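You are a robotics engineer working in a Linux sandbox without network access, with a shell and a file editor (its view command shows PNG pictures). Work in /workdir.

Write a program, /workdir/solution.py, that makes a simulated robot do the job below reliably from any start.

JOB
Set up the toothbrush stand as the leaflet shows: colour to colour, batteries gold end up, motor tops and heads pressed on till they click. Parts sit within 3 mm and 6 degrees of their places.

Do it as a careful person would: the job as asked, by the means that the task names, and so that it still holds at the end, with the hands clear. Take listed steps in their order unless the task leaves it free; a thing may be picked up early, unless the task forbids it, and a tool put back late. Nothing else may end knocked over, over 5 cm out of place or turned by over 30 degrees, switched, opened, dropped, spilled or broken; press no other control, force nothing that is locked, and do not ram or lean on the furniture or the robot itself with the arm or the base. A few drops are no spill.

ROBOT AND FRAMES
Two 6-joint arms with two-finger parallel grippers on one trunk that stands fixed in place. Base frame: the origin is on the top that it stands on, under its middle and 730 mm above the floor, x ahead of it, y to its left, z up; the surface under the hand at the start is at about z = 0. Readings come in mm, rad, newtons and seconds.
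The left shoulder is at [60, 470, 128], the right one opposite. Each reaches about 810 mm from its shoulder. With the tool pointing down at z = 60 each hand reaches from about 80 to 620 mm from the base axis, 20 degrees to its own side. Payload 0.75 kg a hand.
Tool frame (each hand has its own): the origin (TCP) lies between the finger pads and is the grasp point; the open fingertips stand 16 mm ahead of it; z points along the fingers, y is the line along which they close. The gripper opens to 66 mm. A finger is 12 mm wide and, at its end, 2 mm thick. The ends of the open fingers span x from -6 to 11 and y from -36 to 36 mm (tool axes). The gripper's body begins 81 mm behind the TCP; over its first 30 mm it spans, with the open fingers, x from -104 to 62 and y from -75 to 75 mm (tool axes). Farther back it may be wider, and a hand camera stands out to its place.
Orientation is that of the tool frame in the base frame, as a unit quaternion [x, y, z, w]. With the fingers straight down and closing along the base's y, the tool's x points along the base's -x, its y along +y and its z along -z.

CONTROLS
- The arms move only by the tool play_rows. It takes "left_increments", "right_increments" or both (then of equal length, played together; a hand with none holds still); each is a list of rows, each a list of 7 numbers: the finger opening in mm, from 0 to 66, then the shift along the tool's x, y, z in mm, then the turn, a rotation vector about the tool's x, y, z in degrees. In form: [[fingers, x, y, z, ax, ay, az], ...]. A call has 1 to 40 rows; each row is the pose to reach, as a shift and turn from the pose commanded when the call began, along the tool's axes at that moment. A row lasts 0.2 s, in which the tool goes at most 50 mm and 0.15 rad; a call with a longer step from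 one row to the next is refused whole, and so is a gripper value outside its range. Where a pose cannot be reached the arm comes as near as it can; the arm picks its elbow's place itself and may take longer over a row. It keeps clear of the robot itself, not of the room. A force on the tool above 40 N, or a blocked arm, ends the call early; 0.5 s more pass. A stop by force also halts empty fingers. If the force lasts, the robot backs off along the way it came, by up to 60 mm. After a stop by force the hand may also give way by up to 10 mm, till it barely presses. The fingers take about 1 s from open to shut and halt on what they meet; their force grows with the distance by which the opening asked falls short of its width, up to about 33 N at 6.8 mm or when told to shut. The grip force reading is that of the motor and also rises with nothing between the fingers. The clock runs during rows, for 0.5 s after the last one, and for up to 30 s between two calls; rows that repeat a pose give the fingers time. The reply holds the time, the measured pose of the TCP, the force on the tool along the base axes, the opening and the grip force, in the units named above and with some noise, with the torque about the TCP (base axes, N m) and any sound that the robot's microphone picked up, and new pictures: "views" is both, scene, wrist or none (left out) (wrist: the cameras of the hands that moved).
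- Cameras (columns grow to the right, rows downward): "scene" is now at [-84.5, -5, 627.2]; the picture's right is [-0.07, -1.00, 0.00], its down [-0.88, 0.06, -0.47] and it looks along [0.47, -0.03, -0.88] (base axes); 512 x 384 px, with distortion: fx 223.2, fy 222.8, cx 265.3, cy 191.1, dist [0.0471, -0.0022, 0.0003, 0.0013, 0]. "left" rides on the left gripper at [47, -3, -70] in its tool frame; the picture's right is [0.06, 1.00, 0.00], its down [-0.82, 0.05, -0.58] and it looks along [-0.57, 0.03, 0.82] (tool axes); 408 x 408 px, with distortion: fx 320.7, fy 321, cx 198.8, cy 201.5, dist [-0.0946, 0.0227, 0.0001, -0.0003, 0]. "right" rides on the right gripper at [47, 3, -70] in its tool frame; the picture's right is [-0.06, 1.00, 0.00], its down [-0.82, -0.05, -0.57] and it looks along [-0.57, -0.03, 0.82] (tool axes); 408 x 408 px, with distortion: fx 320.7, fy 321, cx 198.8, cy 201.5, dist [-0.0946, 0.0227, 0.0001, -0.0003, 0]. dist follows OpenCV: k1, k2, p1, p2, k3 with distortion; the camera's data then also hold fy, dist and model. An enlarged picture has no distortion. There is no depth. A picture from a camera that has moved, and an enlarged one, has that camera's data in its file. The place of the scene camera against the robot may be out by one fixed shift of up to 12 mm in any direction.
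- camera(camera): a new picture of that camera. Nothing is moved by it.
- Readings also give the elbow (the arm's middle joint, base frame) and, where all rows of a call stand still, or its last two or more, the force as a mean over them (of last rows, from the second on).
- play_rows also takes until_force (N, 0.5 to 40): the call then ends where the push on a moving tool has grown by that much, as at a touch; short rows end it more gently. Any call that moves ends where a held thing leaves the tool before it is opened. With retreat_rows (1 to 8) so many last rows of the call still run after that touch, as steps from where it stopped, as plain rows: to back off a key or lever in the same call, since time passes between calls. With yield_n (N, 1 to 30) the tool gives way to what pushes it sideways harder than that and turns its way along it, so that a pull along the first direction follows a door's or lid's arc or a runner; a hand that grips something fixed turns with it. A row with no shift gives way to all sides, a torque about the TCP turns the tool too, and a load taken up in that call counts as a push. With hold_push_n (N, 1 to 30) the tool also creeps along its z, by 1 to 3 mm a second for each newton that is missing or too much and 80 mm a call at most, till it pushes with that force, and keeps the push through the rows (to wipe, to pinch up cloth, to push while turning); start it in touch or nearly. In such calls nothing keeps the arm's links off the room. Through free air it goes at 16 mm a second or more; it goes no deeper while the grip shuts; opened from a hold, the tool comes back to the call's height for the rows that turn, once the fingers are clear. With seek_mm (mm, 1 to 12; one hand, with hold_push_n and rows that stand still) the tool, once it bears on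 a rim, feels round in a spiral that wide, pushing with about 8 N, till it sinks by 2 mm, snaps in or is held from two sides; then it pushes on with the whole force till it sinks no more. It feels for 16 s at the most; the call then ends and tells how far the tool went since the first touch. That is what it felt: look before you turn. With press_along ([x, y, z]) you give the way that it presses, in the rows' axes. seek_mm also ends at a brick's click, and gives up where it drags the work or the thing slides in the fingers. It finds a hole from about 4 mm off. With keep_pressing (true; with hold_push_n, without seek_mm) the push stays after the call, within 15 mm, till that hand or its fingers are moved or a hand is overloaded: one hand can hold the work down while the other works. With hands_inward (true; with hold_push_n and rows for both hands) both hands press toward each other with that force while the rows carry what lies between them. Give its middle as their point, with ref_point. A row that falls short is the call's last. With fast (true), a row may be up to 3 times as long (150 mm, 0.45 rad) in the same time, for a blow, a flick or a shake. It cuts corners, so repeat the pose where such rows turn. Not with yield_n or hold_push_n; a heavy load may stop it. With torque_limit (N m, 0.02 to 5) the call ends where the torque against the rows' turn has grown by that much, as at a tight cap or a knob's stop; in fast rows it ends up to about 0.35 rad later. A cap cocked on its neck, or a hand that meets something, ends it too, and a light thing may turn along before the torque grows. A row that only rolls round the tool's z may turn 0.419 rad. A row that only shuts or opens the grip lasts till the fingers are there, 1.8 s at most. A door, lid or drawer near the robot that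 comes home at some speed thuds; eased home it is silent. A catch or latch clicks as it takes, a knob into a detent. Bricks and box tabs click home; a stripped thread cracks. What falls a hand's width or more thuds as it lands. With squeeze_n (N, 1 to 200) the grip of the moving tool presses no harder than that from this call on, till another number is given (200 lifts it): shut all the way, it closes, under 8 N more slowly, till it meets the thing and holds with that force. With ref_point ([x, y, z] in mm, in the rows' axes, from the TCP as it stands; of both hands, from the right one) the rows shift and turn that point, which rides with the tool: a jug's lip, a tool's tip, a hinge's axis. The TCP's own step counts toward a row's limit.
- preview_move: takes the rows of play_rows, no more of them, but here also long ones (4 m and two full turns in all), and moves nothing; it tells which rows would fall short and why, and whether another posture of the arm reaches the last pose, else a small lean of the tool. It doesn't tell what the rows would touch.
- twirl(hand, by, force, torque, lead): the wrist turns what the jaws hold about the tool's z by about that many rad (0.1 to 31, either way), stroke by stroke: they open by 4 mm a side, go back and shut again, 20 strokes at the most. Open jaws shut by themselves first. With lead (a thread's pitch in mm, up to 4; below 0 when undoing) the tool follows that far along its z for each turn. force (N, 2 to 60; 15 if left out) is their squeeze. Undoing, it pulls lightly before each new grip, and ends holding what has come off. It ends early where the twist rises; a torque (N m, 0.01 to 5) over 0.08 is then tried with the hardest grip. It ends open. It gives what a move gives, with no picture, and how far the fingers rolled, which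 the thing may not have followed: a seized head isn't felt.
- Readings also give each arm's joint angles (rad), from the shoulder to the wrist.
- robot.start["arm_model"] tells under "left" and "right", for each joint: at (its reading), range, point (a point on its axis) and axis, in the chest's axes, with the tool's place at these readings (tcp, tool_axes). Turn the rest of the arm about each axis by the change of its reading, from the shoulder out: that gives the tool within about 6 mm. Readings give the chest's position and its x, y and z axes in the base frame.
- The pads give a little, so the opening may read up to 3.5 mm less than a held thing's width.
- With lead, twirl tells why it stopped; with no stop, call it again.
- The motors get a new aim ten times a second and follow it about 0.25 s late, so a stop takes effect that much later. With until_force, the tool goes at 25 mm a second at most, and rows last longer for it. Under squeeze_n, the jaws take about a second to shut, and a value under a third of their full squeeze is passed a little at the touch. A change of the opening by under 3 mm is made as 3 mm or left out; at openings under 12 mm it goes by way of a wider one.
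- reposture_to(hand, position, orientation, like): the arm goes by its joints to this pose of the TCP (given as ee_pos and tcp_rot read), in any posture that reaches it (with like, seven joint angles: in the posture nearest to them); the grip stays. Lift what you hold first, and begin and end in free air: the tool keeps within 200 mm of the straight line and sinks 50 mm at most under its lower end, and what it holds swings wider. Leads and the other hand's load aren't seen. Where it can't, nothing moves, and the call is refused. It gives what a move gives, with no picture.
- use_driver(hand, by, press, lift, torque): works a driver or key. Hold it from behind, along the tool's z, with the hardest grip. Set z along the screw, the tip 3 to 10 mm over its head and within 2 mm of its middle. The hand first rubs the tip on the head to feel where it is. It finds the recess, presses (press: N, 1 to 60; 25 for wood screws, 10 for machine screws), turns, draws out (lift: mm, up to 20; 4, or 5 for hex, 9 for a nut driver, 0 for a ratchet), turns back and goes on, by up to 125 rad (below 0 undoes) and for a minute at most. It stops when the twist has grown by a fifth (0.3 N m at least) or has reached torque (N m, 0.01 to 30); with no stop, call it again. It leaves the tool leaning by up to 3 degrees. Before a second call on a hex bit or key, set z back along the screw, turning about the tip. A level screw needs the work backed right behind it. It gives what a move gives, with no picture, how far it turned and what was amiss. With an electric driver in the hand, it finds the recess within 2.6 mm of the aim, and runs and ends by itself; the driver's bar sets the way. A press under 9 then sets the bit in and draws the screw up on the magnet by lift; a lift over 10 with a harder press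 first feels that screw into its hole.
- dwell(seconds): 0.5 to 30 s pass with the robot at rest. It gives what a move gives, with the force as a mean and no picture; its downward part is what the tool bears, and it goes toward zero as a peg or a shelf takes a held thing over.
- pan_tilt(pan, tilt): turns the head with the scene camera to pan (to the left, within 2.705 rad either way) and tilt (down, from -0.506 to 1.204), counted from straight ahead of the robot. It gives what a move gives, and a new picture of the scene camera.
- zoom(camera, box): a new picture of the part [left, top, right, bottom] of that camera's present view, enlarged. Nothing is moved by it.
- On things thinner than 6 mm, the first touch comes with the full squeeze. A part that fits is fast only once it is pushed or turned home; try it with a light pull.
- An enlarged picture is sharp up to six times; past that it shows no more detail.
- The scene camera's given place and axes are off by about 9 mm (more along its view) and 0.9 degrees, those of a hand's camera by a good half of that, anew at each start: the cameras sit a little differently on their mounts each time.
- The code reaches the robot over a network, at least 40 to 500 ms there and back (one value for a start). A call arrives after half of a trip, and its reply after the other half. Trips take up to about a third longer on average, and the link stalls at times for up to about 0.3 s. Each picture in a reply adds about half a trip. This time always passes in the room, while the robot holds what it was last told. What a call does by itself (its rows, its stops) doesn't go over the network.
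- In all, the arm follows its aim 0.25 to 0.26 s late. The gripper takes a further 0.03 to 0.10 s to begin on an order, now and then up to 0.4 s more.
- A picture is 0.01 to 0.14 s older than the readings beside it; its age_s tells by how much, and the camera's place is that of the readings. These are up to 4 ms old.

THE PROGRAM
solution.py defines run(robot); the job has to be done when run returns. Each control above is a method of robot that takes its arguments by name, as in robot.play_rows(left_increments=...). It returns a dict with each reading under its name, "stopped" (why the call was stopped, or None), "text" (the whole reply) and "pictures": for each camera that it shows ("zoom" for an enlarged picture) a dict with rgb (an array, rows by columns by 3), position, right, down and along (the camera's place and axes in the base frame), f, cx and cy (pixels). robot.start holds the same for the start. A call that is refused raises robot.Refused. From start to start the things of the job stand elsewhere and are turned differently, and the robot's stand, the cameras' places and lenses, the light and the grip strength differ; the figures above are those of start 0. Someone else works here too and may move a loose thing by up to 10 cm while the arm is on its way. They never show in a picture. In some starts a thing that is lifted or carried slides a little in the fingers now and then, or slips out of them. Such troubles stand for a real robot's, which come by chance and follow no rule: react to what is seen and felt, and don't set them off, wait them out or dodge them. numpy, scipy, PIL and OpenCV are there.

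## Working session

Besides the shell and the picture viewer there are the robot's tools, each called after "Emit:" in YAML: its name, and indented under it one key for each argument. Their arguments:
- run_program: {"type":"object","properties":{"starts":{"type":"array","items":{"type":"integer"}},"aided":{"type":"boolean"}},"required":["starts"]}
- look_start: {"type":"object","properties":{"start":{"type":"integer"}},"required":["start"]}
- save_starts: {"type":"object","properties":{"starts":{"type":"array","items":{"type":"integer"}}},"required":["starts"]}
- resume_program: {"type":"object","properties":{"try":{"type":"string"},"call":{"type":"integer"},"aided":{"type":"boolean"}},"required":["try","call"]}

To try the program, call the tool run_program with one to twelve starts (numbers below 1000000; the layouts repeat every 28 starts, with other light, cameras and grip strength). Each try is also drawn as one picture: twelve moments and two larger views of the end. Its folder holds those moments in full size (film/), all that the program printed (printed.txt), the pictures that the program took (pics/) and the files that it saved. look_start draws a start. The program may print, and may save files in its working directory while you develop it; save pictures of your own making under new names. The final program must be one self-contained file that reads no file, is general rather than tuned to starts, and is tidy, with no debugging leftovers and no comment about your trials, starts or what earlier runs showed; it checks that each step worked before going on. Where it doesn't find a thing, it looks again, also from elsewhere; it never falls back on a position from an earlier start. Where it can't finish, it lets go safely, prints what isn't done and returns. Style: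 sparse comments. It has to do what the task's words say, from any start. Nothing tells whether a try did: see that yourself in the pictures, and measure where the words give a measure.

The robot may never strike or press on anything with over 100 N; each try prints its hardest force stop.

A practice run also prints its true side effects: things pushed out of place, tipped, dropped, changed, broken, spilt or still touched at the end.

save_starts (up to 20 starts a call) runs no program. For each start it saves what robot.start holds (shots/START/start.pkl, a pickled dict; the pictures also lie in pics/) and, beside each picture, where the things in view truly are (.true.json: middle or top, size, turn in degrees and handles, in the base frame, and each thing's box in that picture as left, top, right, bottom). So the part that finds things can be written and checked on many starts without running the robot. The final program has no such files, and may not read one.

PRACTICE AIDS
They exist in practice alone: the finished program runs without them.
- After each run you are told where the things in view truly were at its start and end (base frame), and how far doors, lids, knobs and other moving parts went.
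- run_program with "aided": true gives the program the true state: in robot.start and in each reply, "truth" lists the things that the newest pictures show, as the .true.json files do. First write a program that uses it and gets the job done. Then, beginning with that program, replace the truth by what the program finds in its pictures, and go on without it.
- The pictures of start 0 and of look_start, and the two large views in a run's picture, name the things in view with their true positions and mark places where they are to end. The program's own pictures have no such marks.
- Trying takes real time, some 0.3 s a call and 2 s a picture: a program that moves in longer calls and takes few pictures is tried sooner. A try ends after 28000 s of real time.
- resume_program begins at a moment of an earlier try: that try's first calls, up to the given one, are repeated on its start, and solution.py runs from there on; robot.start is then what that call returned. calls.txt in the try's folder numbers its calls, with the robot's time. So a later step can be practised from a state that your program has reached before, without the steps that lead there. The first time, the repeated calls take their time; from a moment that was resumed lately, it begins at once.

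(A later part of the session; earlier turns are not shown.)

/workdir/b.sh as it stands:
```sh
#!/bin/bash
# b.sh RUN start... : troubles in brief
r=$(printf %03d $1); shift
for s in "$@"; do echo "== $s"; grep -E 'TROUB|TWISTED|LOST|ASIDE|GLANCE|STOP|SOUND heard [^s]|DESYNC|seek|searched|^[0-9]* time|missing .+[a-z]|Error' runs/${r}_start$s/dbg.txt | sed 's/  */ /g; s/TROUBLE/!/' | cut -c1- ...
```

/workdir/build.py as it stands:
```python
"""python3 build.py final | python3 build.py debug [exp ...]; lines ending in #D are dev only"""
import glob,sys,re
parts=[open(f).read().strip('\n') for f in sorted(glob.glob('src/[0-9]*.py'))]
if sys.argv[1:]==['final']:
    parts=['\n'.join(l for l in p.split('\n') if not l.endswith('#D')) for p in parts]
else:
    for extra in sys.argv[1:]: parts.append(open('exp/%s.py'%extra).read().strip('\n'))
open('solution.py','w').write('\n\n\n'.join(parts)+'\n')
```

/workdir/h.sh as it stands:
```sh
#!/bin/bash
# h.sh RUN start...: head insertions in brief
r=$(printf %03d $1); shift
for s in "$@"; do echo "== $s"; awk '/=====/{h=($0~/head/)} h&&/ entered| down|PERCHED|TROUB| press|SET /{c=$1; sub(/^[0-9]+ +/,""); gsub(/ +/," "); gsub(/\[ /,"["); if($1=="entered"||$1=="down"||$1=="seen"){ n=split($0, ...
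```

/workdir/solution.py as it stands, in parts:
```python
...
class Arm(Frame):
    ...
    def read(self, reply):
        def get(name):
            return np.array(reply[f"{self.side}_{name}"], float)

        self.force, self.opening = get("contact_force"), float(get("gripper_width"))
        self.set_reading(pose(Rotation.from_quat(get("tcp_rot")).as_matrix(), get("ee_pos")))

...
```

```bash
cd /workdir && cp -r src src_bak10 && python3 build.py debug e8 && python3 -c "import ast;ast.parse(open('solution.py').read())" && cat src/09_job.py
```

```text
# The job.

STEPS = (("beaker", "tube"), ("handle",), ("battery",), ("top",), ("head",))
SEAT_Z = {"battery": 42.0, "top": 77.5, "head": 45.0}
ENTRY = {"beaker": 8.0, "tube": 16.0, "handle": 28.0, "battery": 36.0, "top": 14.5, "head": 14.0}
SYMMETRY = {"handle": 2 * np.pi, "head": 2 * np.pi, "tube": np.pi}
SNAPPING = ("top", "head")
PERCHING, PRESSING = (3, 5, 6.5, 7.5), (6, 10, 14, 18, 23, 28)  # pushes in N, short of the snap and through it
TABLE = np.array([[120, -700, 0], [120, 800, 0], [580, -700, 60], [580, 800, 60]])
MAX_TURNS = 12
SURE_TURN = {"handle": 1.7 * DEG, "tube": 1.0 * DEG, "head": 0.8 * DEG}


class Job:
    def __init__(self, robot):
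        self.belief = Belief()
        self.hands = [Hand(self.belief, robot, side) for side in ("left", "right")]
        for hand in self.hands:
            hand.pair = self.hands
        self.head = Head(self.belief, robot)
        self.scene = Scene(self.belief, self.head, self.hands)
        self.planner = Planner(self.scene)
        self.busy, self.reviewed, self.trying = None, None, None

    def part(self, kind, colour):
        return next((p for p in self.scene.parts if (p.kind, p.colour) == (kind, colour)), None)

    def seat(self, part):
        """The thing that takes the part, and the pose that the part is to have."""
        stand = self.scene.stand
        if part.kind in SEAT_Z:
            base = self.part("top" if part.kind == "head" else "handle", part.colour or "red")
            at = EZ * SEAT_Z[part.kind]
            T = base.pose() if base.state == "set" else self.seat(base)[1]
        else:
            base, T, spots = stand, stand.pose(), {"beaker": BEAKER_AT, "tube": TUBE_AT}
            at = (*(spots.get(part.kind) or (SOCKET_X, ROW[part.colour])), FLOOR_Z)
        return base, pose(frame(T[:3, 2], stand.pose()[:3, 0]), point(T, at))

    def offset(self, part):
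        """How far the part is from its seat: sideways, upward, in tilt and in turn."""
        T = inverse(self.seat(part)[1]) @ part.pose()
        turned = wrap(yaw_of(T), SYMMETRY[part.kind]) if part.kind in SYMMETRY else 0.0
        return np.hypot(*point(T, EZ * ENTRY[part.kind])[:2]), T[2, 3], tilt_of(T), turned

    def is_home(self, part):
        aside, up, tilt, _ = self.offset(part)
        return aside < 5 and up < 3.5 and tilt < 6 * DEG and (part.clicked or part.kind not in SNAPPING)

    def is_perched(self, part):
        """Whether the part is a head that sits on its shaft and waits to be pressed on."""
        if part.kind != "head" or part.state != "loose" or not part.parent:
            return False
        aside, up, tilt, _ = self.offset(part)
        return aside < 4 and up < 11 and tilt < 8 * DEG

    def knows_turn(self, part, within=None):
        if part.kind not in SYMMETRY:
            return True
        doubt = np.sqrt(self.belief.doubt(self.scene.stand, part)[5, 5])
        return part.faced and doubt < (within or SURE_TURN[part.kind])

    def riders(self, part):
        """The parts that sit in or on the part."""
        near = [p for p in self.scene.parts if p.parent is part]
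        return near + [rider for p in near for rider in self.riders(p)]

    # Looking

    def survey(self):
        """Checks with the scene camera that all is still in place, and seeks what is not."""
        scene, view = self.scene, self.head.view(TABLE)
        if scene.top is None:
            scene.find_table(view)
        seen = scene.observe(view)
        if scene.stand.state != "lost" and not seen[scene.stand] and scene.search_again(view, scene.stand):
            seen = scene.observe(view)
        for part in scene.parts:
            in_stand = part.parent is scene.stand and not self.riders(part)
            if seen.get(part) is False and (part.state == "loose" or in_stand and seen[scene.stand]):
                self.lose(part)
                note('LOST', part.name)  #D
        for thing in scene.fixtures + scene.parts:
            if thing.state == "lost":
                self.find(view, thing)
        note('survey', snap(scene, view, '', seen), 'missing', [t.name for t in scene.fixtures + scene.parts if t.state == 'lost'])  #D

    def find(self, view, thing):
        """Looks for a lost thing on the table; one that has been in a hand, also in its seat."""
        last = thing.pose()
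        if self.scene.search(view, thing):
            return True
        if thing.turns and self.is_due(thing):
            seat = self.seat(thing)[1]
            mouth = seat @ pose(p=EZ * (ENTRY[thing.kind] - 5))
            if self.scene.try_at(view, thing, seat) or self.scene.try_at(view, thing, mouth, True):
                if self.is_home(thing):
                    self.settle_in(thing)
                return True
        thing.put(None, last)
        return False

    def glance(self):
        """A quick check that no loose part has left its place."""
        loose = [part for part in self.scene.parts if part.state == "loose"]
        view = self.head.view(np.array([point(part.pose(), part.spot) for part in loose]), 600)
        for part in loose:
            if self.scene.has_gone(view, part):
                note('GLANCE', part.name, snap(self.scene, view, 'glance'))  #D
                raise Trouble("the " + part.name + " has been moved")

    def look(self, hand, thing, zoom=1.0, at=None):
        """Takes a picture with the hand's camera. Returns whether the thing is where it should be."""
        view = hand.view(point(thing.pose(), thing.shape.middle if at is None else at), zoom)
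        before = dump_look(self.scene, view, hand, thing)  #D
        if not hand.held and zoom == 1:
            self.scene.see_fingers(view, hand)
        if hand.held:
            hand.held.loosen(spread(0.2, [0.4, 0.4, 0.4 * (not hand.held.shape.is_round)]),
                             pose(p=inverse(hand.held.local)[:3, 3]))
        seen = self.scene.observe(view, thing)
        if seen.get(thing) is None and thing.state in ("loose", "set"):
            seen[thing] = self.scene.track(view.in_shade(), thing)
        report_look(self.scene, view, hand, thing, seen, before)  #D
        if thing.kind == "tube" and not thing.faced and self.scene.search_again(view, thing, self.seat(thing)[1]):
            note('  searched seat', np.divide(self.offset(thing), [1, 1, DEG, DEG]))  #D
            thing.faced = True
            if self.is_home(thing):
                self.settle_in(thing)
            return True
        astray = seen.get(thing) is False or seen.get(thing) is None and zoom == 1
        if astray and thing in self.scene.parts and not thing.parent and self.scene.search_again(view, thing):
            note('  searched', True, snap(self.scene, view, 'again'))  #D
            return True
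        return seen.get(thing)

    def confirm(self, hand, part, zoom=1.0, at=None):
        seen = self.look(hand, part, zoom, at)
        if seen is False:
            self.lose(part)
            raise Trouble("the " + part.name + " has gone")
        return seen

    def lose(self, part):
        for thing in self.riders(part)[::-1] + [part]:
            thing.hang_on(None)
            thing.state = "lost"
        for hand in self.hands:
            hand.held = None if hand.held is part else hand.held

    def calibrate(self, hand):
        """Shows the stand to the hand's camera in several postures, to learn the arm's errors."""
        stand = self.scene.stand
        middle = point(stand.pose(), (-10, 0, 20))
        heading = np.arctan2(*(middle - hand.mount[:3, 3])[1::-1])
        for roll, lean, far in ((0, 0, 310), (70, 15, 270), (-70, 15, 270), (0, -15, 290)):
            R = turn(EZ * heading) @ turn(EY * -lean * DEG) @ turn(EZ * roll * DEG) @ DOWN
            T = pose(R, middle - R @ (EYE + far * SIGHT))
            if np.isfinite(self.planner.posture_cost(hand, T, 0)) \
                    and self.planner.hand_room(T, FULL_OPENING) > 18 and self.go_to_look(hand, T):
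                self.look(hand, stand)
        note('calibrated', hand.errors[:6] / DEG, hand.camera.local[:3, 3] - hand.eye[:3, 3])  #D

    def inspect(self, part):
        """Looks at a part from close by, and from more sides until its front is known."""
        tried, mark = [], part.parent and {"handle": BUTTON_Z, "head": BRUSH_Z - 20}.get(part.kind)
        for _ in range(4):
            side = None
            if not part.faced and not part.unseen.all():
                side = unit(part.pose()[:3, :3] @ CIRCLE[part.unseen].sum(0))
            elif mark:
                side = -part.pose()[:3, 0]
            hand, T = self.planner.viewpoint(point(part.pose(), part.spot), side, self.busy, tried)
            if hand is None or side is not None and side[2] < -0.5:
                break
            tried.append(T)
            if not self.go_to_look(hand, T):
                continue
            seen = self.confirm(hand, part)
            if mark:
                seen = self.look(hand, part, 2.4, EZ * mark) or seen
            if seen and (self.knows_turn(part) if part.parent else part.faced):
                break
        part.faced |= part.kind != "handle"

    @staticmethod
    def doubt_turn(part, degrees):
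        """The part may have turned; a tube or a head, by any angle."""
        part.loosen(spread(0, [0, 0, degrees]))
        if part.kind != "handle":
            part.forget_front()

    def review(self):
        """Measures anew how the parts on the stand are turned."""
        parts = [p for p in self.scene.parts if p.state == "set" and p.kind in SYMMETRY]
        for part in parts:
            self.doubt_turn(part, 2 if part.kind == "head" else 4)
        for part in parts:
            if not self.knows_turn(part):
                self.inspect(part)
        note('REVIEW', [(p.name, '%.1f' % (self.offset(p)[3] / DEG), '%.1f' % (self.belief.doubt(self.scene.stand, p)[5, 5] ** .5 / DEG)) for p in parts])  #D

    def seek(self, thing):
        """Looks for a lost thing with the hands' cameras: where it was last, then all round."""
        scene, last = self.scene, thing.pose()[:3, 3] * [1, 1, 0]
        grid = np.mgrid[130:551:140, -675:676:150, :1].reshape(3, -1).T.astype(float)
        places = sorted(grid[scene.on_table(grid)], key=lambda place: np.linalg.norm(place - last))
        places = [last] * 2 * int(last.any()) + places
        tried = []
        for place in places:
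            hand, T = self.planner.viewpoint(place, None, self.busy, tried[-1:], (230, 290))
            if hand and self.go_to_look(hand, T):
                tried.append(T)
                view = hand.view()
                scene.observe(view)
                found = self.find(view, thing)
                note('  seek', thing.name, found, snap(scene, view, 'seek'))  #D
                if found:
                    return True
        return False

    # Moving

    def park(self):
        if self.busy:
            self.travel(self.busy, self.busy.park, FULL_OPENING)
        self.busy = None

    def travel(self, hand, T, opening):
        if self.busy is not hand:
            self.park()
        self.busy = hand
        if hand.held:
            hand.drive(self.planner.route(hand, T, hand.opening), 0.8)
            return
        before, start = hand.opening, hand.pose()
        out = self.planner.clearing(hand, start, before, opening)
        if out is not start:
            hand.drive(hand.line(out), 0.5)
        over = self.planner.clearing(hand, T, opening, before)
        hand.drive(self.planner.route(hand, over, opening), 1, opening)
        if over is not T:
            hand.drive(hand.line(T), 0.5)

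    def go_to_look(self, hand, T):
        try:
            self.travel(hand, T, FULL_OPENING)
        except Blocked:
            note('BLOCKED')  #D
            return False
        return True

    def grasp(self, part, plan):
        """Shuts a hand on the part as plan() advises. Returns the hand and the rest of the plan."""
        seen = False
        for attempt in range(3):
            cost, hand, grasp, onward = plan()
            if np.isinf(cost):
                raise Trouble("no grasp for the " + part.name)
            width = grasp_width(part, grasp)
            opening = opening_for(part, grasp)
            way = self.planner.way_out(part.pose() @ grasp, opening)
            hover = self.planner.hover(hand, part.pose() @ grasp, way, opening)
            note('plan %s cost %.1f %s tilt %d at %.0f' % (part.name, cost, hand.side, np.arctan2(grasp[2, 0], -grasp[2, 2]) / DEG, point(grasp, PAD)[2]), 'room %.1f' % self.planner.hand_room(part.pose() @ grasp, opening, [part]))  #D
            self.trying = part, hover
            note('   hover at %.0f' % np.linalg.norm(difference(hover, part.pose() @ grasp)[:3]))  #D
            far, turned = hand.error(hover)
            if far < 10 and turned < 0.1 and abs(hand.grip - opening) < 3:
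                break
            self.travel(hand, hover, opening)
            if part.state == "loose" and not attempt:
                self.glance()
            seen = self.confirm(hand, part)
        for far, within in ((18, 2.5), (0, 1.5)):
            hand.settle(moved(part.pose() @ grasp, way * far), within, speed=0.3)
            seen = self.confirm(hand, part, 1.4) or seen
            if not seen and len(part.shunned) < 2:
                raise Trouble("the " + part.name + " cannot be made out")
            if hand.error(moved(part.pose() @ grasp, way * far))[0] > 8:
                raise Trouble("the " + part.name + " has moved")
        hand.settle(part.pose() @ grasp, 1.5, speed=0.3)
        note('at grasp', difference(part.pose() @ grasp, hand.pose()) / spread(1, 1))  #D
        reply = hand.set_grip(0, squeeze_n=GRASPS[part.kind][2])
        note('closed %.1f want %.1f' % (hand.opening, width), reply[hand.side + '_grasp_force'])  #D
        if not max(width - 5, 1) < hand.opening < width + 2.5:
            hand.set_grip(opening)
            raise Trouble("missed the " + part.name)
        self.hold(hand, part)
        return hand, onward

    @staticmethod
    def hold(hand, part):
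        """The fingers have shut on the part, which centres it between them."""
        T = inverse(hand.pose()) @ part.pose()
        height = point(inverse(T), PAD)[2]
        R = frame(T[:3, 2] * [1, 0, 1], T[:3, 0])
        part.put(hand, pose(R, point(T, EZ * height) * [1, 0, 1] - R[:, 2] * height))
        part.loosen(spread([1.5, 0.4, 1.5], [1, 3, 0 if part.shape.is_round else 3]), part.pinch())
        part.state, part.clicked = "held", False
        hand.held, hand.width = part, hand.opening

    def choose(self, hand, poses, left):
        """Which of the poses suits the part as it now sits in the hand."""
        part = hand.held
        tools = poses @ inverse(part.local)
        opening = opening_for(part, inverse(part.local))
        costs = self.planner.tool_costs(tools, opening, [part], left, 3)[self.hands.index(hand)] + left
        costs += 0.05 * np.linalg.norm(tools[:, :3, :3] - hand.pose()[:3, :3], axis=(1, 2))
< truncated lines 309-364 >
...+ " does not go in")

    def bear_down(self, hand, forces):
        """Pushes the held part straight down with one force after the other, unless it clicks."""
        start, part = hand.pose(), hand.held
        for force in forces:
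            if not part.clicked:
                sunk = max(start[2, 3] - hand.pose()[2, 3], 0)
                hand.push(hand.solve(moved(start, -EZ * sunk)), part.pose()[:3, 3], force)
                note(' press', force, difference(self.seat(part)[1], part.pose()) / spread(1, 1), hand.force)  #D

    def press(self, hand):
        part = hand.held
        self.bear_down(hand, PRESSING)
        part.clicked |= bool(self.offset(part)[1] < 0.5)  # a click between two calls goes unheard

    def release(self, hand, base):
        part = hand.held
        opening = max(opening_for(part, inverse(part.local)), min(hand.opening + 9, FULL_OPENING))
        hand.set_grip(opening)
        part.hang_on(base)
        part.loosen(spread(0.7, [1.5, 1.5, 0 if part.shape.is_round else 1.5]))
        part.state, hand.held = "loose", None
        way = self.planner.way_out(hand.pose(), opening)
        hand.drive(hand.line(moved(hand.pose(), way * 45)), 0.4)

    def bring(self, part, aside=False):
        """Moves the part one stage on: to its seat, or to where it can be gripped anew."""
        if not part.faced or tilt_of(part.pose()) > 0.1 or self.is_perched(part) and not self.knows_turn(part):
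            self.inspect(part)
        if self.is_due(part) and self.is_home(part):
            self.settle_in(part)
            return
        if self.is_perched(part):
            self.fasten(part)
            return
        hand, (poses, left) = self.grasp(
            part, lambda: self.planner.plan(part, self.seat(part)[1], aside or not part.faced))
        hand.drive(hand.line(moved(hand.pose(), EZ * 40)), 0.4)
        self.confirm(hand, part, 1.3)
        left[:len(TURNS)] += insertion_cost(part, inverse(part.local))
        k = self.choose(hand, poses, left)
        note('goes to', k // 24, poses[k][:3, 3], 'left %.1f' % left[k])  #D
        if k < len(TURNS):
            self.insert(hand, TURNS[k])
        else:
            self.set_down(hand, poses[k])

    def set_down(self, hand, place):
        """Lets the held part go at a free place, which is shunned from then on if that fails."""
        part = hand.held
        self.planner.shunned.append(place[:3, 3])
        self.lower(hand, lambda: place, 0)
        self.planner.shunned.pop()
        self.release(hand, None)
        self.confirm(hand, part)

    def insert(self, hand, turned):
        """Puts the held part in its seat. A head is only perched there, to be checked first."""
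        part = hand.held
        self.lower(hand, lambda: self.seat(part)[1] @ turned, ENTRY[part.kind])
        if part.kind == "top":
            self.press(hand)
        if part.kind in ("tube", "handle"):
            self.reviewed = None
        self.leave(hand, part.kind == "head")

    def fasten(self, head):
        """Lines a perched head up with its handle and, unless that was a wide turn, presses it on."""
        aim = np.clip(0.7 * self.offset(self.part("handle", head.colour))[3], -3 * DEG, 3 * DEG)
        hand, stroke = self.grasp_to_turn(head, aim - self.offset(head)[3])
        wide = abs(stroke) > (6 + head.turns / 2) * DEG
        start = head.pose()
        if abs(stroke) > DEG:  # borne down on, the handle does not turn along
            for angle in np.linspace(0, stroke, 2 + int(abs(stroke) / 0.15)):
                hand.push(hand.solve(start @ flat(0, 0, angle) @ inverse(head.local)), start[:3, 3], 4)
                note(' twisted', difference(start @ flat(0, 0, stroke), head.pose()) / spread(1, 1))  #D
        if not wide:
            self.press(hand)
        self.leave(hand, wide)

    def leave(self, hand, perched=False):
        """Lets the held part go in its seat, and sees whether it is there."""
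        part = hand.held
        self.scene.stand.loosen(spread([0.4, 0.4, 0], [0, 0, 0.2]))
        if part.kind in SEAT_Z:
            self.part("handle", part.colour).loosen(spread(0, [0, 0, 6]))
        self.release(hand, self.seat(part)[0])
        if part.clicked:
            self.settle_in(part)
        seen = self.look(hand, part)
        note('SET', part.name, np.divide(self.offset(part), [1, 1, DEG, DEG]), part.clicked)  #D
        if part.clicked:
            return
        if not seen or not (self.is_home(part) or self.is_perched(part)):
            part.loosen(*part.slip())
            self.inspect(part)
            note('SET again', part.name, np.divide(self.offset(part), [1, 1, DEG, DEG]))  #D
        if perched and self.is_perched(part):
            self.doubt_turn(part, 6)
            self.inspect(part)
            note('PERCHED', part.name, np.divide(self.offset(part), [1, 1, DEG, DEG]))  #D
        elif self.is_home(part):
            self.settle_in(part)
        else:
            part.hang_on(None)
            raise Trouble("the " + part.name + " is not home")

    def settle_in(self, part):
        """Takes in that the part is in its seat, which leaves it little play."""
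        base, seat = self.seat(part)
        part.hang_on(base)
        T = inverse(base.pose()) @ seat @ flat(0, 0, yaw_of(inverse(seat) @ part.pose()))
        play = {"beaker": 1.0, "tube": 1.5, "handle": 0.8, "battery": 0.6}.get(part.kind, 0.3)
        H = np.eye(6)[:5] / spread([play / 2, play / 2, 0.3], play)[:5, None]
        self.belief.fuse(base, part, T, H, np.zeros(5), np.eye(5))
        part.state = "set"

    def turns_of(self, part):
        """How a part and the head that is fixed on it are turned from the front."""
        heads = [p for p in self.riders(part) if p.kind == "head" and p.state == "set"
                 and self.reviewed == "end" and self.belief.doubt(part, p)[5, 5] < (2.5 * DEG) ** 2]
        return [self.offset(p)[3] for p in [part] + heads]

    def grasp_to_turn(self, part, angle):
        """Grips a part in its seat. Returns the hand and as much of the angle as one stroke allows."""
        stroke = np.clip(angle, -40 * DEG, 40 * DEG)
        return self.grasp(part, lambda: self.planner.plan_twist(part, flat(0, 0, stroke)))[0], stroke

    def straighten(self, part):
        """Turns a part on the stand, with the parts that ride on it, to face the front."""
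        turns = self.turns_of(part)
        hand, stroke = self.grasp_to_turn(part, -(max(turns) + min(turns)) / 2)
        goal, reviewed, self.reviewed = part.pose() @ flat(0, 0, stroke), self.reviewed, None
        for _ in range(3):
            if abs(difference(goal, part.pose())[5]) > 0.7 * DEG:
                hand.drive(hand.line(goal @ inverse(part.local)), 0.2, free=False)
                note(' twisted', difference(goal, part.pose()) / spread(1, 1))  #D
        self.release(hand, self.scene.stand)
        self.settle_in(part)
        self.doubt_turn(part, 2)
        self.inspect(part)
        self.reviewed = reviewed
        note('TWISTED', part.name, np.array(turns) / DEG, np.array(self.turns_of(part)) / DEG)  #D

    def put_down(self, hand):
        """Sets the held part down at a free place: upright, lying, or else as it hangs."""
        part = hand.held
        R = part.pose()[:3, :3]
        hanging = pose(R, -EZ * (part.shape.corners @ R[2]).min())
        poses = np.array([(pose(p=spot) @ TURNS, [lying(part, T, spot) for T in TURNS], moved(TURNS @ hanging, spot))
                          for spot in self.planner.spots(part, part.pose())]).reshape(-1, 4, 4)
        left = np.resize(np.repeat([0.0, 4.0, 8.0], len(TURNS)), len(poses))
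        self.set_down(hand, poses[self.choose(hand, poses, left)])

    def recover(self):
        """After a trouble: gets the hand empty and free, and takes stock."""
        hand = self.busy
        if hand:
            part = hand.held
            if part and (part.clicked or self.riders(part)):
                self.release(hand, self.seat(part)[0])
                if self.offset(part)[0] < 10:
                    self.settle_in(part)
            hand.drive(hand.line(moved(hand.pose(), EZ * 45)), 0.4)
            if hand.held and hand.opening < min(hand.width / 2, 2):
                self.lose(part)
            elif hand.held:
                self.confirm(hand, part)
                self.put_down(hand)
        self.park()
        self.survey()

    # Deciding

    def is_due(self, part):
        """Whether all that has to be under the part is in place."""
        below = {"battery": ["handle"], "top": ["handle", "battery"], "head": ["top"]}.get(part.kind, [])
        return all(p and p.state == "set" for p in (self.part(kind, part.colour) for kind in below))

    def due_parts(self):
        """The parts of the first step that is not done and can still be worked at."""
        cells = [p for p in self.scene.parts if p.kind == "battery"]
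        filled = [p.colour for p in cells if p.state == "set"]
        empty = [c for c in COLOURS if c not in filled and self.part("handle", c).state == "set"]
        for cell in cells:
            if cell.state != "set":
                cell.colour = empty[0] if empty else None
        for kinds in STEPS:
            parts = [p for p in self.scene.parts if p.kind in kinds and p.state != "set"
                     and p.turns < MAX_TURNS and self.is_due(p)]
            if parts:
                return parts
        return []

    def askew(self):
        """A part on the stand that is known not to face the front."""
        for part in self.scene.parts:
            if part.kind in ("handle", "tube") and part.state == "set" and part.turns < MAX_TURNS:
                turns = self.turns_of(part)
                if np.abs(turns).max() > 3.8 * DEG and abs(max(turns) + min(turns)) > 3 * DEG \
                        and self.knows_turn(part, 1.7 * DEG):
                    return part
        return None

    def in_the_way(self, part):
        """A loose part that blocks the part's seat, or else one that keeps the hands off it."""
        goal = self.seat(part)[1]
        others = [p for p in self.scene.parts if p is not part and p.state == "loose" and p.turns < MAX_TURNS]
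        column = apply(goal, np.vstack([part.shape.skin[0][::3] + EZ * z for z in (0, 30)]))
        for other in others:
            if other.distance(column).min() < 4:
                return other
        return None

    def neighbour_to_move(self, part):
        goal, middle = self.seat(part)[1], point(part.pose(), part.shape.middle)
        others = [p for p in self.scene.parts if p is not part and p.state == "loose" and p.turns < MAX_TURNS]
        gaps = {p: p.distance(np.array([middle, goal[:3, 3]])).min() for p in others}
        near = sorted((p for p in others if gaps[p] < 110), key=gaps.get)
        for group in [[p] for p in near] + [near] * bool(near):
            if np.isfinite(self.planner.plan(part, goal, ignore=group)[0]):
                for other in group:
                    if np.isfinite(self.planner.plan(other, self.seat(other)[1], True)[0]):
                        return other
        return None

    def step(self):
        """Does the next thing that is to be done. False if there is none."""
        parts = self.due_parts()
        stage = parts[0].kind if parts else "end"
        if stage in ("head", "end") and stage != self.reviewed:
            checkpoint(self, self.scene.stand)  #D
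            self.park()
            self.survey()
            self.review()
            self.reviewed = stage
            return True
        part = self.askew() if stage == self.reviewed else None
        if part:
            checkpoint(self, part)  #D
            part.turns += 2
            self.straighten(part)
        elif any(p.state == "loose" for p in parts):
            costs = {p: 0 for p in parts if self.is_perched(p)} \
                or {p: self.planner.plan(p, self.seat(p)[1])[0] for p in parts if p.state == "loose"}
            part = min(costs, key=lambda p: (bool(self.in_the_way(p)), costs[p], p.turns))
            checkpoint(self, part)  #D
            part.turns += 1
            other = self.in_the_way(part) or np.isinf(costs[part]) and self.neighbour_to_move(part)
            if other:
                note('ASIDE', other.name)  #D
                other.turns += 1
            self.bring(other or part, bool(other))
        elif parts:
            checkpoint(self, parts[0])  #D
            parts[0].turns += 1
            if not self.seek(parts[0]):
                parts[0].turns += MAX_TURNS // 2
        return bool(part or parts)

    def prepare(self):
        for hand in self.hands:
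            hand.drive(hand.line(hand.park))
        for _ in range(3):
            self.survey()
            if all(thing.state != "lost" for thing in self.scene.fixtures):
                break
        if self.scene.stand.state == "lost" and not self.seek(self.scene.stand):
            raise Trouble("the stand is not to be found")
        for hand in self.hands:
            self.calibrate(hand)

    def work(self):
        troubles, upset = 0, False
        while troubles < 40:
            try:
                if upset:
                    self.recover()
                upset, self.trying = False, None
                if not self.step():
                    return
            except (Trouble, ValueError) as trouble:
                if self.trying and not upset:
                    self.trying[0].shunned.append(self.trying[1])
                note('TROUBLE', trouble, *[traceback.format_exc()] * isinstance(trouble, ValueError))  #D
                troubles, upset = troubles + 1, True

    def finish(self):
        """Lets go of what is still held, gets the hands clear and tells what is left undone."""
        for _ in range(3):
            try:
                if self.busy and self.busy.held:
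                    self.recover()
                self.park()
                break
            except Trouble:
                self.back_off(self.busy)
        for part in self.scene.parts:
            if part.state != "set":
                print("Not done: the", part.name, "is not in its place.")
            elif abs(self.offset(part)[3]) > 6 * DEG:
                print("Not done: the", part.name, "does not face the front.")

    def back_off(self, hand):
        """Lowers what the hand holds onto whatever is below, lets go of it and rises."""
        with contextlib.suppress(Trouble):
            if hand.held:
                height = apply(hand.held.pose(), hand.held.shape.corners)[:, 2].min()
                hand.feel_down(height)
        with contextlib.suppress(Trouble):
            if hand.held:
                self.release(hand, None)
            hand.drive(hand.line(moved(hand.pose(), EZ * 60)), 0.4)


def run(robot):
    job = Job(robot)
    try:
        job.prepare()
        job.work()
    except Exception as error:
        print("Giving up:", repr(error))
    job.finish()
```

Emit:
run_program:
  starts: [46,47,57,59,60,61]

```text
start 46: the program ran to its end; ended at 1152 s after 712 calls; force stops 0; side effects: none; picture: runs/040_start46/film.png
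truly, at the start (base frame, mm): red brush handle middle [333.0, 205.0, 47.0], turned 35.0 degrees; black brush battery middle [252.0, 274.0, 33.0], turned -6.0 degrees; yellow brush handle middle [307.0, 348.0, 47.0], turned 51.0 degrees; black brush battery middle [234.0, 306.0, 33.0], turned 43.0 degrees; green brush handle middle [401.0, 335.0, 47.0], turned -176.0 degrees; black brush battery middle [334.0, 299.0, 33.0], turned -135.0 degrees; blue brush handle middle [285.0, 275.0, 47.0], turned -93.0 degrees; black brush battery middle [289.0, 152.0, 33.0], turned -114.0 degrees; orange rinse beaker middle [428.0, 158.0, 43.0], turned 83.0 degrees; teal toothpaste tube middle [366.0, -295.0, 63.0], turned 12.0 degrees; red motor top middle [133.0, -121.0, 13.0], turned -38.0 degrees; red brush head middle [213.0, -361.0, 41.0], turned -90.0 degrees; yellow motor top middle [375.0, -126.0, 13.0], turned 73.0 degrees; yellow brush head middle [213.0, -307.0, 41.0], turned -90.0 degrees; green motor top middle [386.0, -222.0, 21.0], turned 91.0 degrees; green brush head middle [213.0, -253.0, 41.0], turned -90.0 degrees
truly, at the end (base frame, mm): red brush handle middle [241.0, 61.0, 55.0], turned -89.0 degrees; yellow brush handle middle [240.0, 7.0, 55.0], turned -90.0 degrees; green brush handle middle [240.0, -46.0, 55.0], turned -90.0 degrees; black brush battery middle [241.0, -100.0, 83.0], turned -131.0 degrees; blue brush handle middle [241.0, -101.0, 55.0], turned -91.0 degrees; orange rinse beaker middle [302.0, 34.0, 54.0], turned -67.0 degrees; teal toothpaste tube middle [303.0, -73.0, 71.0], turned -90.0 degrees; red motor top middle [241.0, 61.0, 124.0], turned 106.0 degrees; red brush head middle [239.0, 61.0, 171.0], turned -88.0 degrees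; yellow motor top middle [240.0, 7.0, 124.0], turned 171.0 degrees; yellow brush head middle [239.0, 7.0, 171.0], turned -88.0 degrees; green motor top middle [240.0, -46.0, 124.0], turned -164.0 degrees; green brush head middle [239.0, -46.0, 171.0], turned -91.0 degrees; blue motor top middle [241.0, -101.0, 124.0], turned 8.0 degrees; blue brush head middle [239.0, -100.0, 171.0], turned -93.0 degrees; brush head board middle [284.0, -279.0, 11.0], turned -90.0 degrees

start 47: the program ran to its end; ended at 1417 s after 835 calls; force stops 0; side effects: none; picture: runs/040_start47/film.png
truly, at the start (base frame, mm): red brush handle middle [336.0, 331.0, 47.0], turned 168.0 degrees; black brush battery middle [310.0, 256.0, 33.0], turned 107.0 degrees; yellow brush handle middle [369.0, 434.0, 13.0], turned 3.0 degrees; black brush battery middle [277.0, 289.0, 33.0], turned 159.0 degrees; green brush handle middle [246.0, 125.0, 13.0], turned 0.0 degrees; black brush battery middle [289.0, 338.0, 33.0], turned 177.0 degrees; blue brush handle middle [315.0, 379.0, 47.0], turned 128.0 degrees; black brush battery middle [371.0, 176.0, 33.0], turned 3.0 degrees; orange rinse beaker middle [416.0, 307.0, 46.0], turned 41.0 degrees; teal toothpaste tube middle [361.0, -355.0, 55.0], turned -139.0 degrees; red motor top middle [476.0, -217.0, 13.0], turned -24.0 degrees; red brush head middle [263.0, -311.0, 41.0], turned -90.0 degrees; yellow motor top middle [490.0, -118.0, 13.0], turned -126.0 degrees; yellow brush head middle [263.0, -257.0, 41.0], turned -90.0 degrees; green motor top middle [347.0, -109.0, 16.0], turned 56.0 degrees; green brush head middle [263.0, -203.0, 41.0], turned -90.0 degrees
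truly, at the end (base frame, mm): red brush handle middle [291.0, 111.0, 55.0], turned -90.0 degrees; black brush battery middle [291.0, 57.0, 83.0], turned 91.0 degrees; yellow brush handle middle [291.0, 57.0, 55.0], turned -93.0 degrees; black brush battery middle [292.0, 3.0, 83.0], turned 41.0 degrees; green brush handle middle [291.0, 3.0, 55.0], turned -89.0 degrees; black brush battery middle [291.0, 111.0, 83.0], turned 172.0 degrees; blue brush handle middle [291.0, -51.0, 55.0], turned -88.0 degrees; black brush battery middle [291.0, -52.0, 83.0], turned 14.0 degrees; orange rinse beaker middle [352.0, 84.0, 54.0], turned 34.0 degrees; teal toothpaste tube middle [353.0, -23.0, 71.0], turned -90.0 degrees; red motor top middle [291.0, 111.0, 124.0], turned -59.0 degrees; red brush head middle [290.0, 111.0, 171.0], turned -91.0 degrees; yellow motor top middle [291.0, 57.0, 124.0], turned 26.0 degrees; yellow brush head middle [289.0, 57.0, 171.0], turned -91.0 degrees; green motor top middle [291.0, 3.0, 124.0], turned 152.0 degrees; green brush head middle [290.0, 3.0, 171.0], turned -89.0 degrees

start 57: the program ran to its end; ended at 1531 s after 928 calls; force stops 0; side effects: none; picture: runs/040_start57/film.png
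truly, at the start (base frame, mm): red brush handle middle [388.0, 366.0, 47.0], turned -128.0 degrees; black brush battery middle [384.0, 322.0, 33.0], turned -33.0 degrees; yellow brush handle middle [357.0, 429.0, 47.0], turned -136.0 degrees; black brush battery middle [248.0, 325.0, 33.0], turned -133.0 degrees; green brush handle middle [288.0, 245.0, 47.0], turned 149.0 degrees; black brush battery middle [352.0, 305.0, 33.0], turned 171.0 degrees; blue brush handle middle [295.0, 420.0, 47.0], turned -70.0 degrees; black brush battery middle [474.0, 339.0, 7.0], turned -90.0 degrees; orange rinse beaker middle [478.0, 245.0, 42.0], turned 105.0 degrees; teal toothpaste tube middle [437.0, -209.0, 63.0], turned 72.0 degrees; red motor top middle [409.0, -266.0, 21.0], turned -133.0 degrees; red brush head middle [263.0, -261.0, 41.0], turned -90.0 degrees; yellow motor top middle [371.0, -61.0, 18.0], turned 142.0 degrees; yellow brush head middle [263.0, -207.0, 41.0], turned -90.0 degrees; green motor top middle [316.0, -149.0, 21.0], turned 163.0 degrees; green brush head middle [263.0, -153.0, 41.0], turned -90.0 degrees
truly, at the end (base frame, mm): red brush handle middle [291.0, 161.0, 55.0], turned -92.0 degrees; black brush battery middle [290.0, 107.0, 83.0], turned -39.0 degrees; yellow brush handle middle [290.0, 107.0, 55.0], turned -93.0 degrees; green brush handle middle [291.0, 53.0, 55.0], turned -90.0 degrees; black brush battery middle [291.0, 53.0, 83.0], turned 158.0 degrees; blue brush handle middle [291.0, -1.0, 55.0], turned -92.0 degrees; black brush battery middle [291.0, -2.0, 83.0], turned -141.0 degrees; orange rinse beaker middle [353.0, 134.0, 54.0], turned -32.0 degrees; teal toothpaste tube middle [353.0, 26.0, 71.0], turned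 91.0 degrees; red motor top middle [291.0, 161.0, 124.0], turned -87.0 degrees; red brush head middle [289.0, 161.0, 171.0], turned -88.0 degrees; yellow motor top middle [290.0, 107.0, 124.0], turned -52.0 degrees; yellow brush head middle [289.0, 107.0, 171.0], turned -89.0 degrees; green motor top middle [291.0, 53.0, 124.0], turned -101.0 degrees; green brush head middle [289.0, 53.0, 171.0], turned -86.0 degrees; blue motor top middle [291.0, -1.0, 124.0], turned 12.0 degrees

start 59: the program ran to its end; ended at 1395 s after 789 calls; force stops 0; side effects: none; picture: runs/040_start59/film.png
truly, at the start (base frame, mm): red brush handle middle [292.0, 210.0, 47.0], turned -104.0 degrees; black brush battery middle [392.0, 248.0, 33.0], turned -44.0 degrees; yellow brush handle middle [398.0, 312.0, 47.0], turned -78.0 degrees; black brush battery middle [297.0, 360.0, 25.0], turned 21.0 degrees; green brush handle middle [321.0, 95.0, 28.0], turned -129.0 degrees; black brush battery middle [297.0, 256.0, 33.0], turned -100.0 degrees; blue brush handle middle [296.0, 295.0, 47.0], turned 123.0 degrees; black brush battery middle [426.0, 260.0, 33.0], turned 161.0 degrees; orange rinse beaker middle [392.0, 176.0, 46.0], turned -105.0 degrees; teal toothpaste tube middle [403.0, -190.0, 63.0], turned -96.0 degrees; red motor top middle [383.0, -380.0, 21.0], turned -180.0 degrees; red brush head middle [257.0, -350.0, 41.0], turned -91.0 degrees; yellow motor top middle [154.0, -223.0, 13.0], turned -7.0 degrees; yellow brush head middle [258.0, -296.0, 41.0], turned -91.0 degrees; green motor top middle [352.0, -268.0, 21.0], turned 56.0 degrees; green brush head middle [259.0, -242.0, 41.0], turned -91.0 degrees
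truly, at the end (base frame, mm): red brush handle middle [291.0, 61.0, 55.0], turned -90.0 degrees; black brush battery middle [290.0, -100.0, 83.0], turned -48.0 degrees; yellow brush handle middle [291.0, 7.0, 55.0], turned -90.0 degrees; green brush handle middle [291.0, -47.0, 55.0], turned -92.0 degrees; blue brush handle middle [291.0, -101.0, 55.0], turned -90.0 degrees; black brush battery middle [291.0, -48.0, 83.0], turned -135.0 degrees; orange rinse beaker middle [352.0, 34.0, 54.0], turned -144.0 degrees; teal toothpaste tube middle [354.0, -74.0, 71.0], turned -90.0 degrees; red motor top middle [291.0, 61.0, 124.0], turned -87.0 degrees; red brush head middle [289.0, 61.0, 171.0], turned -90.0 degrees; yellow motor top middle [291.0, 7.0, 124.0], turned -75.0 degrees; yellow brush head middle [289.0, 7.0, 171.0], turned -90.0 degrees; green motor top middle [291.0, -47.0, 124.0], turned -160.0 degrees; green brush head middle [289.0, -47.0, 171.0], turned -93.0 degrees; blue motor top middle [291.0, -101.0, 124.0], turned -49.0 degrees; blue brush head middle [289.0, -101.0, 171.0], turned -90.0 degrees

start 60: the program ran to its end; ended at 1293 s after 824 calls; force stops 0; side effects: none; picture: runs/040_start60/film.png
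truly, at the start (base frame, mm): red brush handle middle [292.0, 374.0, 47.0], turned 73.0 degrees; black brush battery middle [290.0, 451.0, 33.0], turned 12.0 degrees; yellow brush handle middle [387.0, 553.0, 13.0], turned -4.0 degrees; black brush battery middle [206.0, 453.0, 33.0], turned 14.0 degrees; green brush handle middle [186.0, 324.0, 47.0], turned -57.0 degrees; black brush battery middle [198.0, 384.0, 33.0], turned -15.0 degrees; blue brush handle middle [351.0, 455.0, 47.0], turned 51.0 degrees; black brush battery middle [322.0, 282.0, 33.0], turned -16.0 degrees; orange rinse beaker middle [253.0, 308.0, 46.0], turned 14.0 degrees; teal toothpaste tube middle [332.0, -224.0, 63.0], turned 58.0 degrees; red motor top middle [432.0, -102.0, 13.0], turned 142.0 degrees; red brush head middle [199.0, -200.0, 41.0], turned -93.0 degrees; yellow motor top middle [450.0, -152.0, 13.0], turned 167.0 degrees; yellow brush head middle [202.0, -146.0, 41.0], turned -93.0 degrees; green motor top middle [319.0, -104.0, 21.0], turned -177.0 degrees; green brush head middle [205.0, -93.0, 41.0], turned -93.0 degrees
truly, at the end (base frame, mm): red brush handle middle [241.0, 211.0, 55.0], turned -89.0 degrees; black brush battery middle [241.0, 211.0, 83.0], turned 0.0 degrees; yellow brush handle middle [241.0, 157.0, 55.0], turned -89.0 degrees; green brush handle middle [241.0, 103.0, 55.0], turned -89.0 degrees; blue brush handle middle [241.0, 49.0, 55.0], turned -89.0 degrees; black brush battery middle [241.0, 156.0, 83.0], turned 2.0 degrees; orange rinse beaker middle [302.0, 184.0, 54.0], turned 8.0 degrees; teal toothpaste tube middle [303.0, 76.0, 71.0], turned 89.0 degrees; red motor top middle [241.0, 211.0, 124.0], turned -121.0 degrees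; red brush head middle [240.0, 211.0, 171.0], turned -91.0 degrees; yellow motor top middle [241.0, 157.0, 124.0], turned -25.0 degrees; yellow brush head middle [239.0, 157.0, 171.0], turned -89.0 degrees; green motor top middle [241.0, 103.0, 124.0], turned -41.0 degrees; green brush head middle [239.0, 103.0, 171.0], turned -87.0 degrees; blue motor top middle [241.0, 49.0, 124.0], turned -28.0 degrees; blue brush head middle [240.0, 49.0, 171.0], turned -89.0 degrees

start 61: the program ran to its end; ended at 1235 s after 774 calls; force stops 0; side effects: none; picture: runs/040_start61/film.png
truly, at the start (base frame, mm): red brush handle middle [280.0, 213.0, 47.0], turned -90.0 degrees; black brush battery middle [310.0, 285.0, 33.0], turned 145.0 degrees; yellow brush handle middle [280.0, 321.0, 47.0], turned -90.0 degrees; black brush battery middle [329.0, 231.0, 33.0], turned -13.0 degrees; green brush handle middle [273.0, 97.0, 27.0], turned -20.0 degrees; black brush battery middle [255.0, 284.0, 33.0], turned 151.0 degrees; blue brush handle middle [352.0, 305.0, 47.0], turned -57.0 degrees; black brush battery middle [297.0, 149.0, 33.0], turned -14.0 degrees; orange rinse beaker middle [363.0, 158.0, 46.0], turned 21.0 degrees; teal toothpaste tube middle [311.0, -363.0, 63.0], turned -74.0 degrees; red motor top middle [359.0, -345.0, 21.0], turned 74.0 degrees; red brush head middle [213.0, -361.0, 41.0], turned -90.0 degrees; yellow motor top middle [447.0, -305.0, 13.0], turned 142.0 degrees; yellow brush head middle [213.0, -307.0, 41.0], turned -90.0 degrees; green motor top middle [305.0, -310.0, 21.0], turned -109.0 degrees; green brush head middle [213.0, -253.0, 41.0], turned -90.0 degrees
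truly, at the end (base frame, mm): red brush handle middle [241.0, 61.0, 55.0], turned -90.0 degrees; black brush battery middle [241.0, 61.0, 83.0], turned 127.0 degrees; yellow brush handle middle [241.0, 7.0, 55.0], turned -91.0 degrees; black brush battery middle [241.0, -101.0, 83.0], turned -77.0 degrees; green brush handle middle [241.0, -47.0, 55.0], turned -90.0 degrees; black brush battery middle [241.0, 7.0, 83.0], turned 149.0 degrees; blue brush handle middle [241.0, -101.0, 55.0], turned -89.0 degrees; black brush battery middle [241.0, -47.0, 83.0], turned -73.0 degrees; orange rinse beaker middle [302.0, 35.0, 54.0], turned 10.0 degrees; teal toothpaste tube middle [302.0, -74.0, 71.0], turned -90.0 degrees; red motor top middle [241.0, 61.0, 124.0], turned 88.0 degrees; red brush head middle [239.0, 61.0, 171.0], turned -89.0 degrees; yellow motor top middle [241.0, 7.0, 124.0], turned 59.0 degrees; yellow brush head middle [239.0, 7.0, 171.0], turned -88.0 degrees; green motor top middle [241.0, -47.0, 124.0], turned -4.0 degrees; green brush head middle [239.0, -47.0, 171.0], turned -93.0 degrees
```

```bash
cd /workdir && ./b.sh 040 46 47 57 59 60 61; ./h.sh 040 46 47 57 59 60 61 | cut -c1-200; for s in 46 47 57 59 60 61; do cat runs/040_start$s/printed.txt; done
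```

```text
== 46
231 ! the battery has gone | 417 searched seat [ 0.7 -1. 0.2 0.2] | 455 ! the green head has gone | 619 searched True 203 | 619 ! no grasp for the green head | (+10) 807 searched seat [ 2.9 -1.9 2. 0.2] | 844 TWISTED blue handle [-3.4 -5.6] [ 2.3 -0.1] | 845 time 1451 | 
== 47
525 searched seat [ 1. -0.5 0.4 0.6] | 613 SOUND heard thud | 616 ! the green head has gone | 782 ! no grasp for the green head | (+10) 970 searched seat [ 1.5 -2.6 1.6 2.4] | 1008 TWISTED blue handle [-2.1 -5.3] [ 2. -0.9] | 1009 time 1747 | 
== 57
132 STOPPED stopped in row 6 (left hand): the held thing left the tool; the commanded pose | 132 ! stopped in row 6 (left hand): the held thing left the tool; the commanded pose is no | (+4) 578 searched seat [ 0.6 -1.3 0.6 -0.9] | 682 ! the green head has gone | 863 ! no grasp for the green head | (+10) 1051 searched seat [ 0.9 -0.3 1.2 -0.6] | 1090 TWISTED red handle [0.4 4.9] [-1.5 2.7] | 1104 TWISTED yellow handle [2.9 4.6] [-1.4 0.2] | 1105 time 1807 | 
== 59
52 GLANCE red top 14 | 52 ! the red top has been moved | 66 LOST red top | 66 survey 15 missing ['red top'] | 137 ! the blue handle has gone | (+1) 249 GLANCE battery 72 | 249 ! the battery has been moved | 263 survey 73 missing ['red top'] | 421 GLANCE red head 123 | 421 ! the red head has been moved | 435 LOST red head | 435 survey 124 missing ['red top'] | 481 seek red top False 141 | (+8) 500 seek red top True 150 | 502 ! the red top has gone | 516 survey 152 missing ['red top'] | 518 seek red top False 153 | (+27) 589 survey 181 missing ['red top'] | 591 searched seat [ 0.9 -1.3 0.4 0.1] | 620 TWISTED green handle [-15.7] [0.4] | 636 TWISTED blue handle [4.5] [-0.4] | 788 survey 245 missing ['red top'] | 790 searched seat [ 0.7 -1.8 0.9 0.7] | 824 time 1497 | 
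== 60

== 61

== 46
e(1.9,8.2,t0.3) d(2.5,6.9,t0.9) s(3.5,7.0,t0.9) S[2.8 8.3 1.1 -0. ] 455 TROUBLE the green head has gone
e(0.2,8.8,t0.1) d(1.4,4.3,t0.5) s(1.1,5.1,t0.5) S[0.4 3.5 0.7 -1.3] 493 PERCHED blue head [2.6 2.8 2.2 -0.9]
p6 p10 p14 510 SET blue head [0. 0. 0.2 -2.2] True
e(0.4,10.8,t0.2) d(0.8,4.7,t0.1) s(1.6,4.4,t0.3) S[0.7 6.4 1.3 0. ] 549 PERCHED yellow head [0.4 6.9 1.9 0.3]
p6 p10 p14 563 SET yellow head [0.2 0.2 0.6 2.9] True
e(0.5,9.4,t0.1) d(0.3,4.8,t0.1) s(1.0,4.4,t0.2) S[0.3 5.3 1.2 -0.2] 600 PERCHED red head [0.4 6.1 1.2 1.7]
p6 p10 p14 617 SET red head [0.1 -0.1 0.4 0.6] True
619 TROUBLE no grasp for the green head
635 TROUBLE no grasp for the green head
651 TROUBLE no grasp for the green head
667 TROUBLE no grasp for the green head
683 TROUBLE no grasp for the green head
699 TROUBLE no grasp for the green head
715 TROUBLE no grasp for the green head
== 47
e(0.7,8.5,t0.4) d(1.9,2.5,t0.9) s(1.0,3.4,t0.8) S[1. 2.7 0.6 -0.5] 570 PERCHED blue head [1. 4.1 1.8 0. ]
p6 p10 p14 589 SET blue head [0.1 0. 0.2 -0.9] True
e(1.0,8.8,t0.2) d(1.5,7.3,t0.6) s(0.8,8.4,t0.7) S[0.3 11.9 0.7 0.3] 616 TROUBLE the green head has gone
e(2.0,13.4,t1.0) e(1.3,13.1,t0.8) e(0.5,12.9,t0.6) e(1.5,4.4,t0.3) d(0.5,4.7,t0.3) s(1.3,4.2,t0.9) S[2.1 4.1 0.8 0.7] 694 PERCHED yellow head [0.2 6.2 0.9 9.7]
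S[0.6 3.7 0.8 -0.5] 712 PERCHED yellow head [0.6 5.4 0.8 -0.6]
p6 p10 p14 729 SET yellow head [0.1 -0. 0.2 -0.5] True
e(0.8,10.1,t0.6) d(0.8,7.5,t0.7) s(0.4,7.0,t0.4) S[0.6 6.8 0.4 -1.1] 765 PERCHED red head [2.4 4.3 2.5 1.3]
p6 p10 p14 780 SET red head [0.1 -0.2 0.4 0.8] True
782 TROUBLE no grasp for the green head
798 TROUBLE no grasp for the green head
814 TROUBLE no grasp for the green head
830 TROUBLE no grasp for the green head
846 TROUBLE no grasp for the green head
862 TROUBLE no grasp for the green head
== 57
e(0.8,8.6,t0.5) d(0.9,5.3,t0.6) s(1.1,5.3,t0.4) S[0.7 4.3 1.1 -0.2] 625 PERCHED blue head [2.8 10.4 4.1 4.8]
p6 p10 653 SET blue head [0.1 -0.1 0.2 0.4] True
e(2.3,9.9,t0.8) d(3.7,9.4,t1.3) s(4.2,9.8,t0.9) S[4.1 11.4 1.2 -0.1] 682 TROUBLE the green head has gone
e(4.9,16.3,t1.9) e(5.7,15.9,t1.4) e(6.1,15.9,t2.2) e(6.2,16.0,t2.0) e(3.1,10.3,t0.6) d(5.0,9.5,t1.3) s(5.7,9.1,t1.4) S[1.2 6.2 3.8 0.3] 779 PERCHED yellow head [1.2 4.8 4.6 -1.9]
p6 p10 p14 796 SET yellow head [0.1 0.1 0.3 0.5] True
e(1.3,-0.4,t0.4) e(0.6,7.9,t0.1) d(0.9,4.6,t0.6) s(1.0,4.6,t0.8) S[0.5 4.7 0.9 0. ] 847 PERCHED red head [3.3 2. 1.9 0. ]
p6 p10 p14 861 SET red head [0.2 0. 0.4 1.3] True
863 TROUBLE no grasp for the green head
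879 TROUBLE no grasp for the green head
895 TROUBLE no grasp for the green head
911 TROUBLE no grasp for the green head
927 TROUBLE no grasp for the green head
943 TROUBLE no grasp for the green head
959 TROUBLE no grasp for the green head
== 59
e(1.1,7.6,t0.3) d(1.1,4.8,t0.3) s(0.6,5.2,t0.3) S[0.3 4.2 0.9 -1. ] 661 PERCHED blue head [3. 2.7 1.7 -0.7]
p6 p10 p14 675 SET blue head [0. -0. 0. -1.1] True
e(0.5,8.4,t0.1) d(1.2,4.2,t0.4) s(0.8,4.1,t0.4) S[0.8 3.1 0.3 -0. ] 706 PERCHED green head [2.6 3.2 2.7 -0.4]
p6 p10 p14 721 SET green head [0.1 -0.1 0.3 1.5] True
e(2.1,8.8,t0.6) d(2.7,6.3,t0.8) s(2.3,6.6,t1.0) S[1.4 4.6 0.4 0.3] 759 PERCHED yellow head [0.4 6.2 1.6 -0.3]
p6 p10 p14 775 SET yellow head [0.1 0.1 0.3 0.1] True
== 60
== 61grep: runs/032_start60/dbg.txt: No such file or directory
grep: runs/032_start61/dbg.txt: No such file or directory
awk: fatal: cannot open file `runs/032_start60/dbg.txt' for reading: No such file or directory
awk: fatal: cannot open file `runs/032_start61/dbg.txt' for reading: No such file or directory
```

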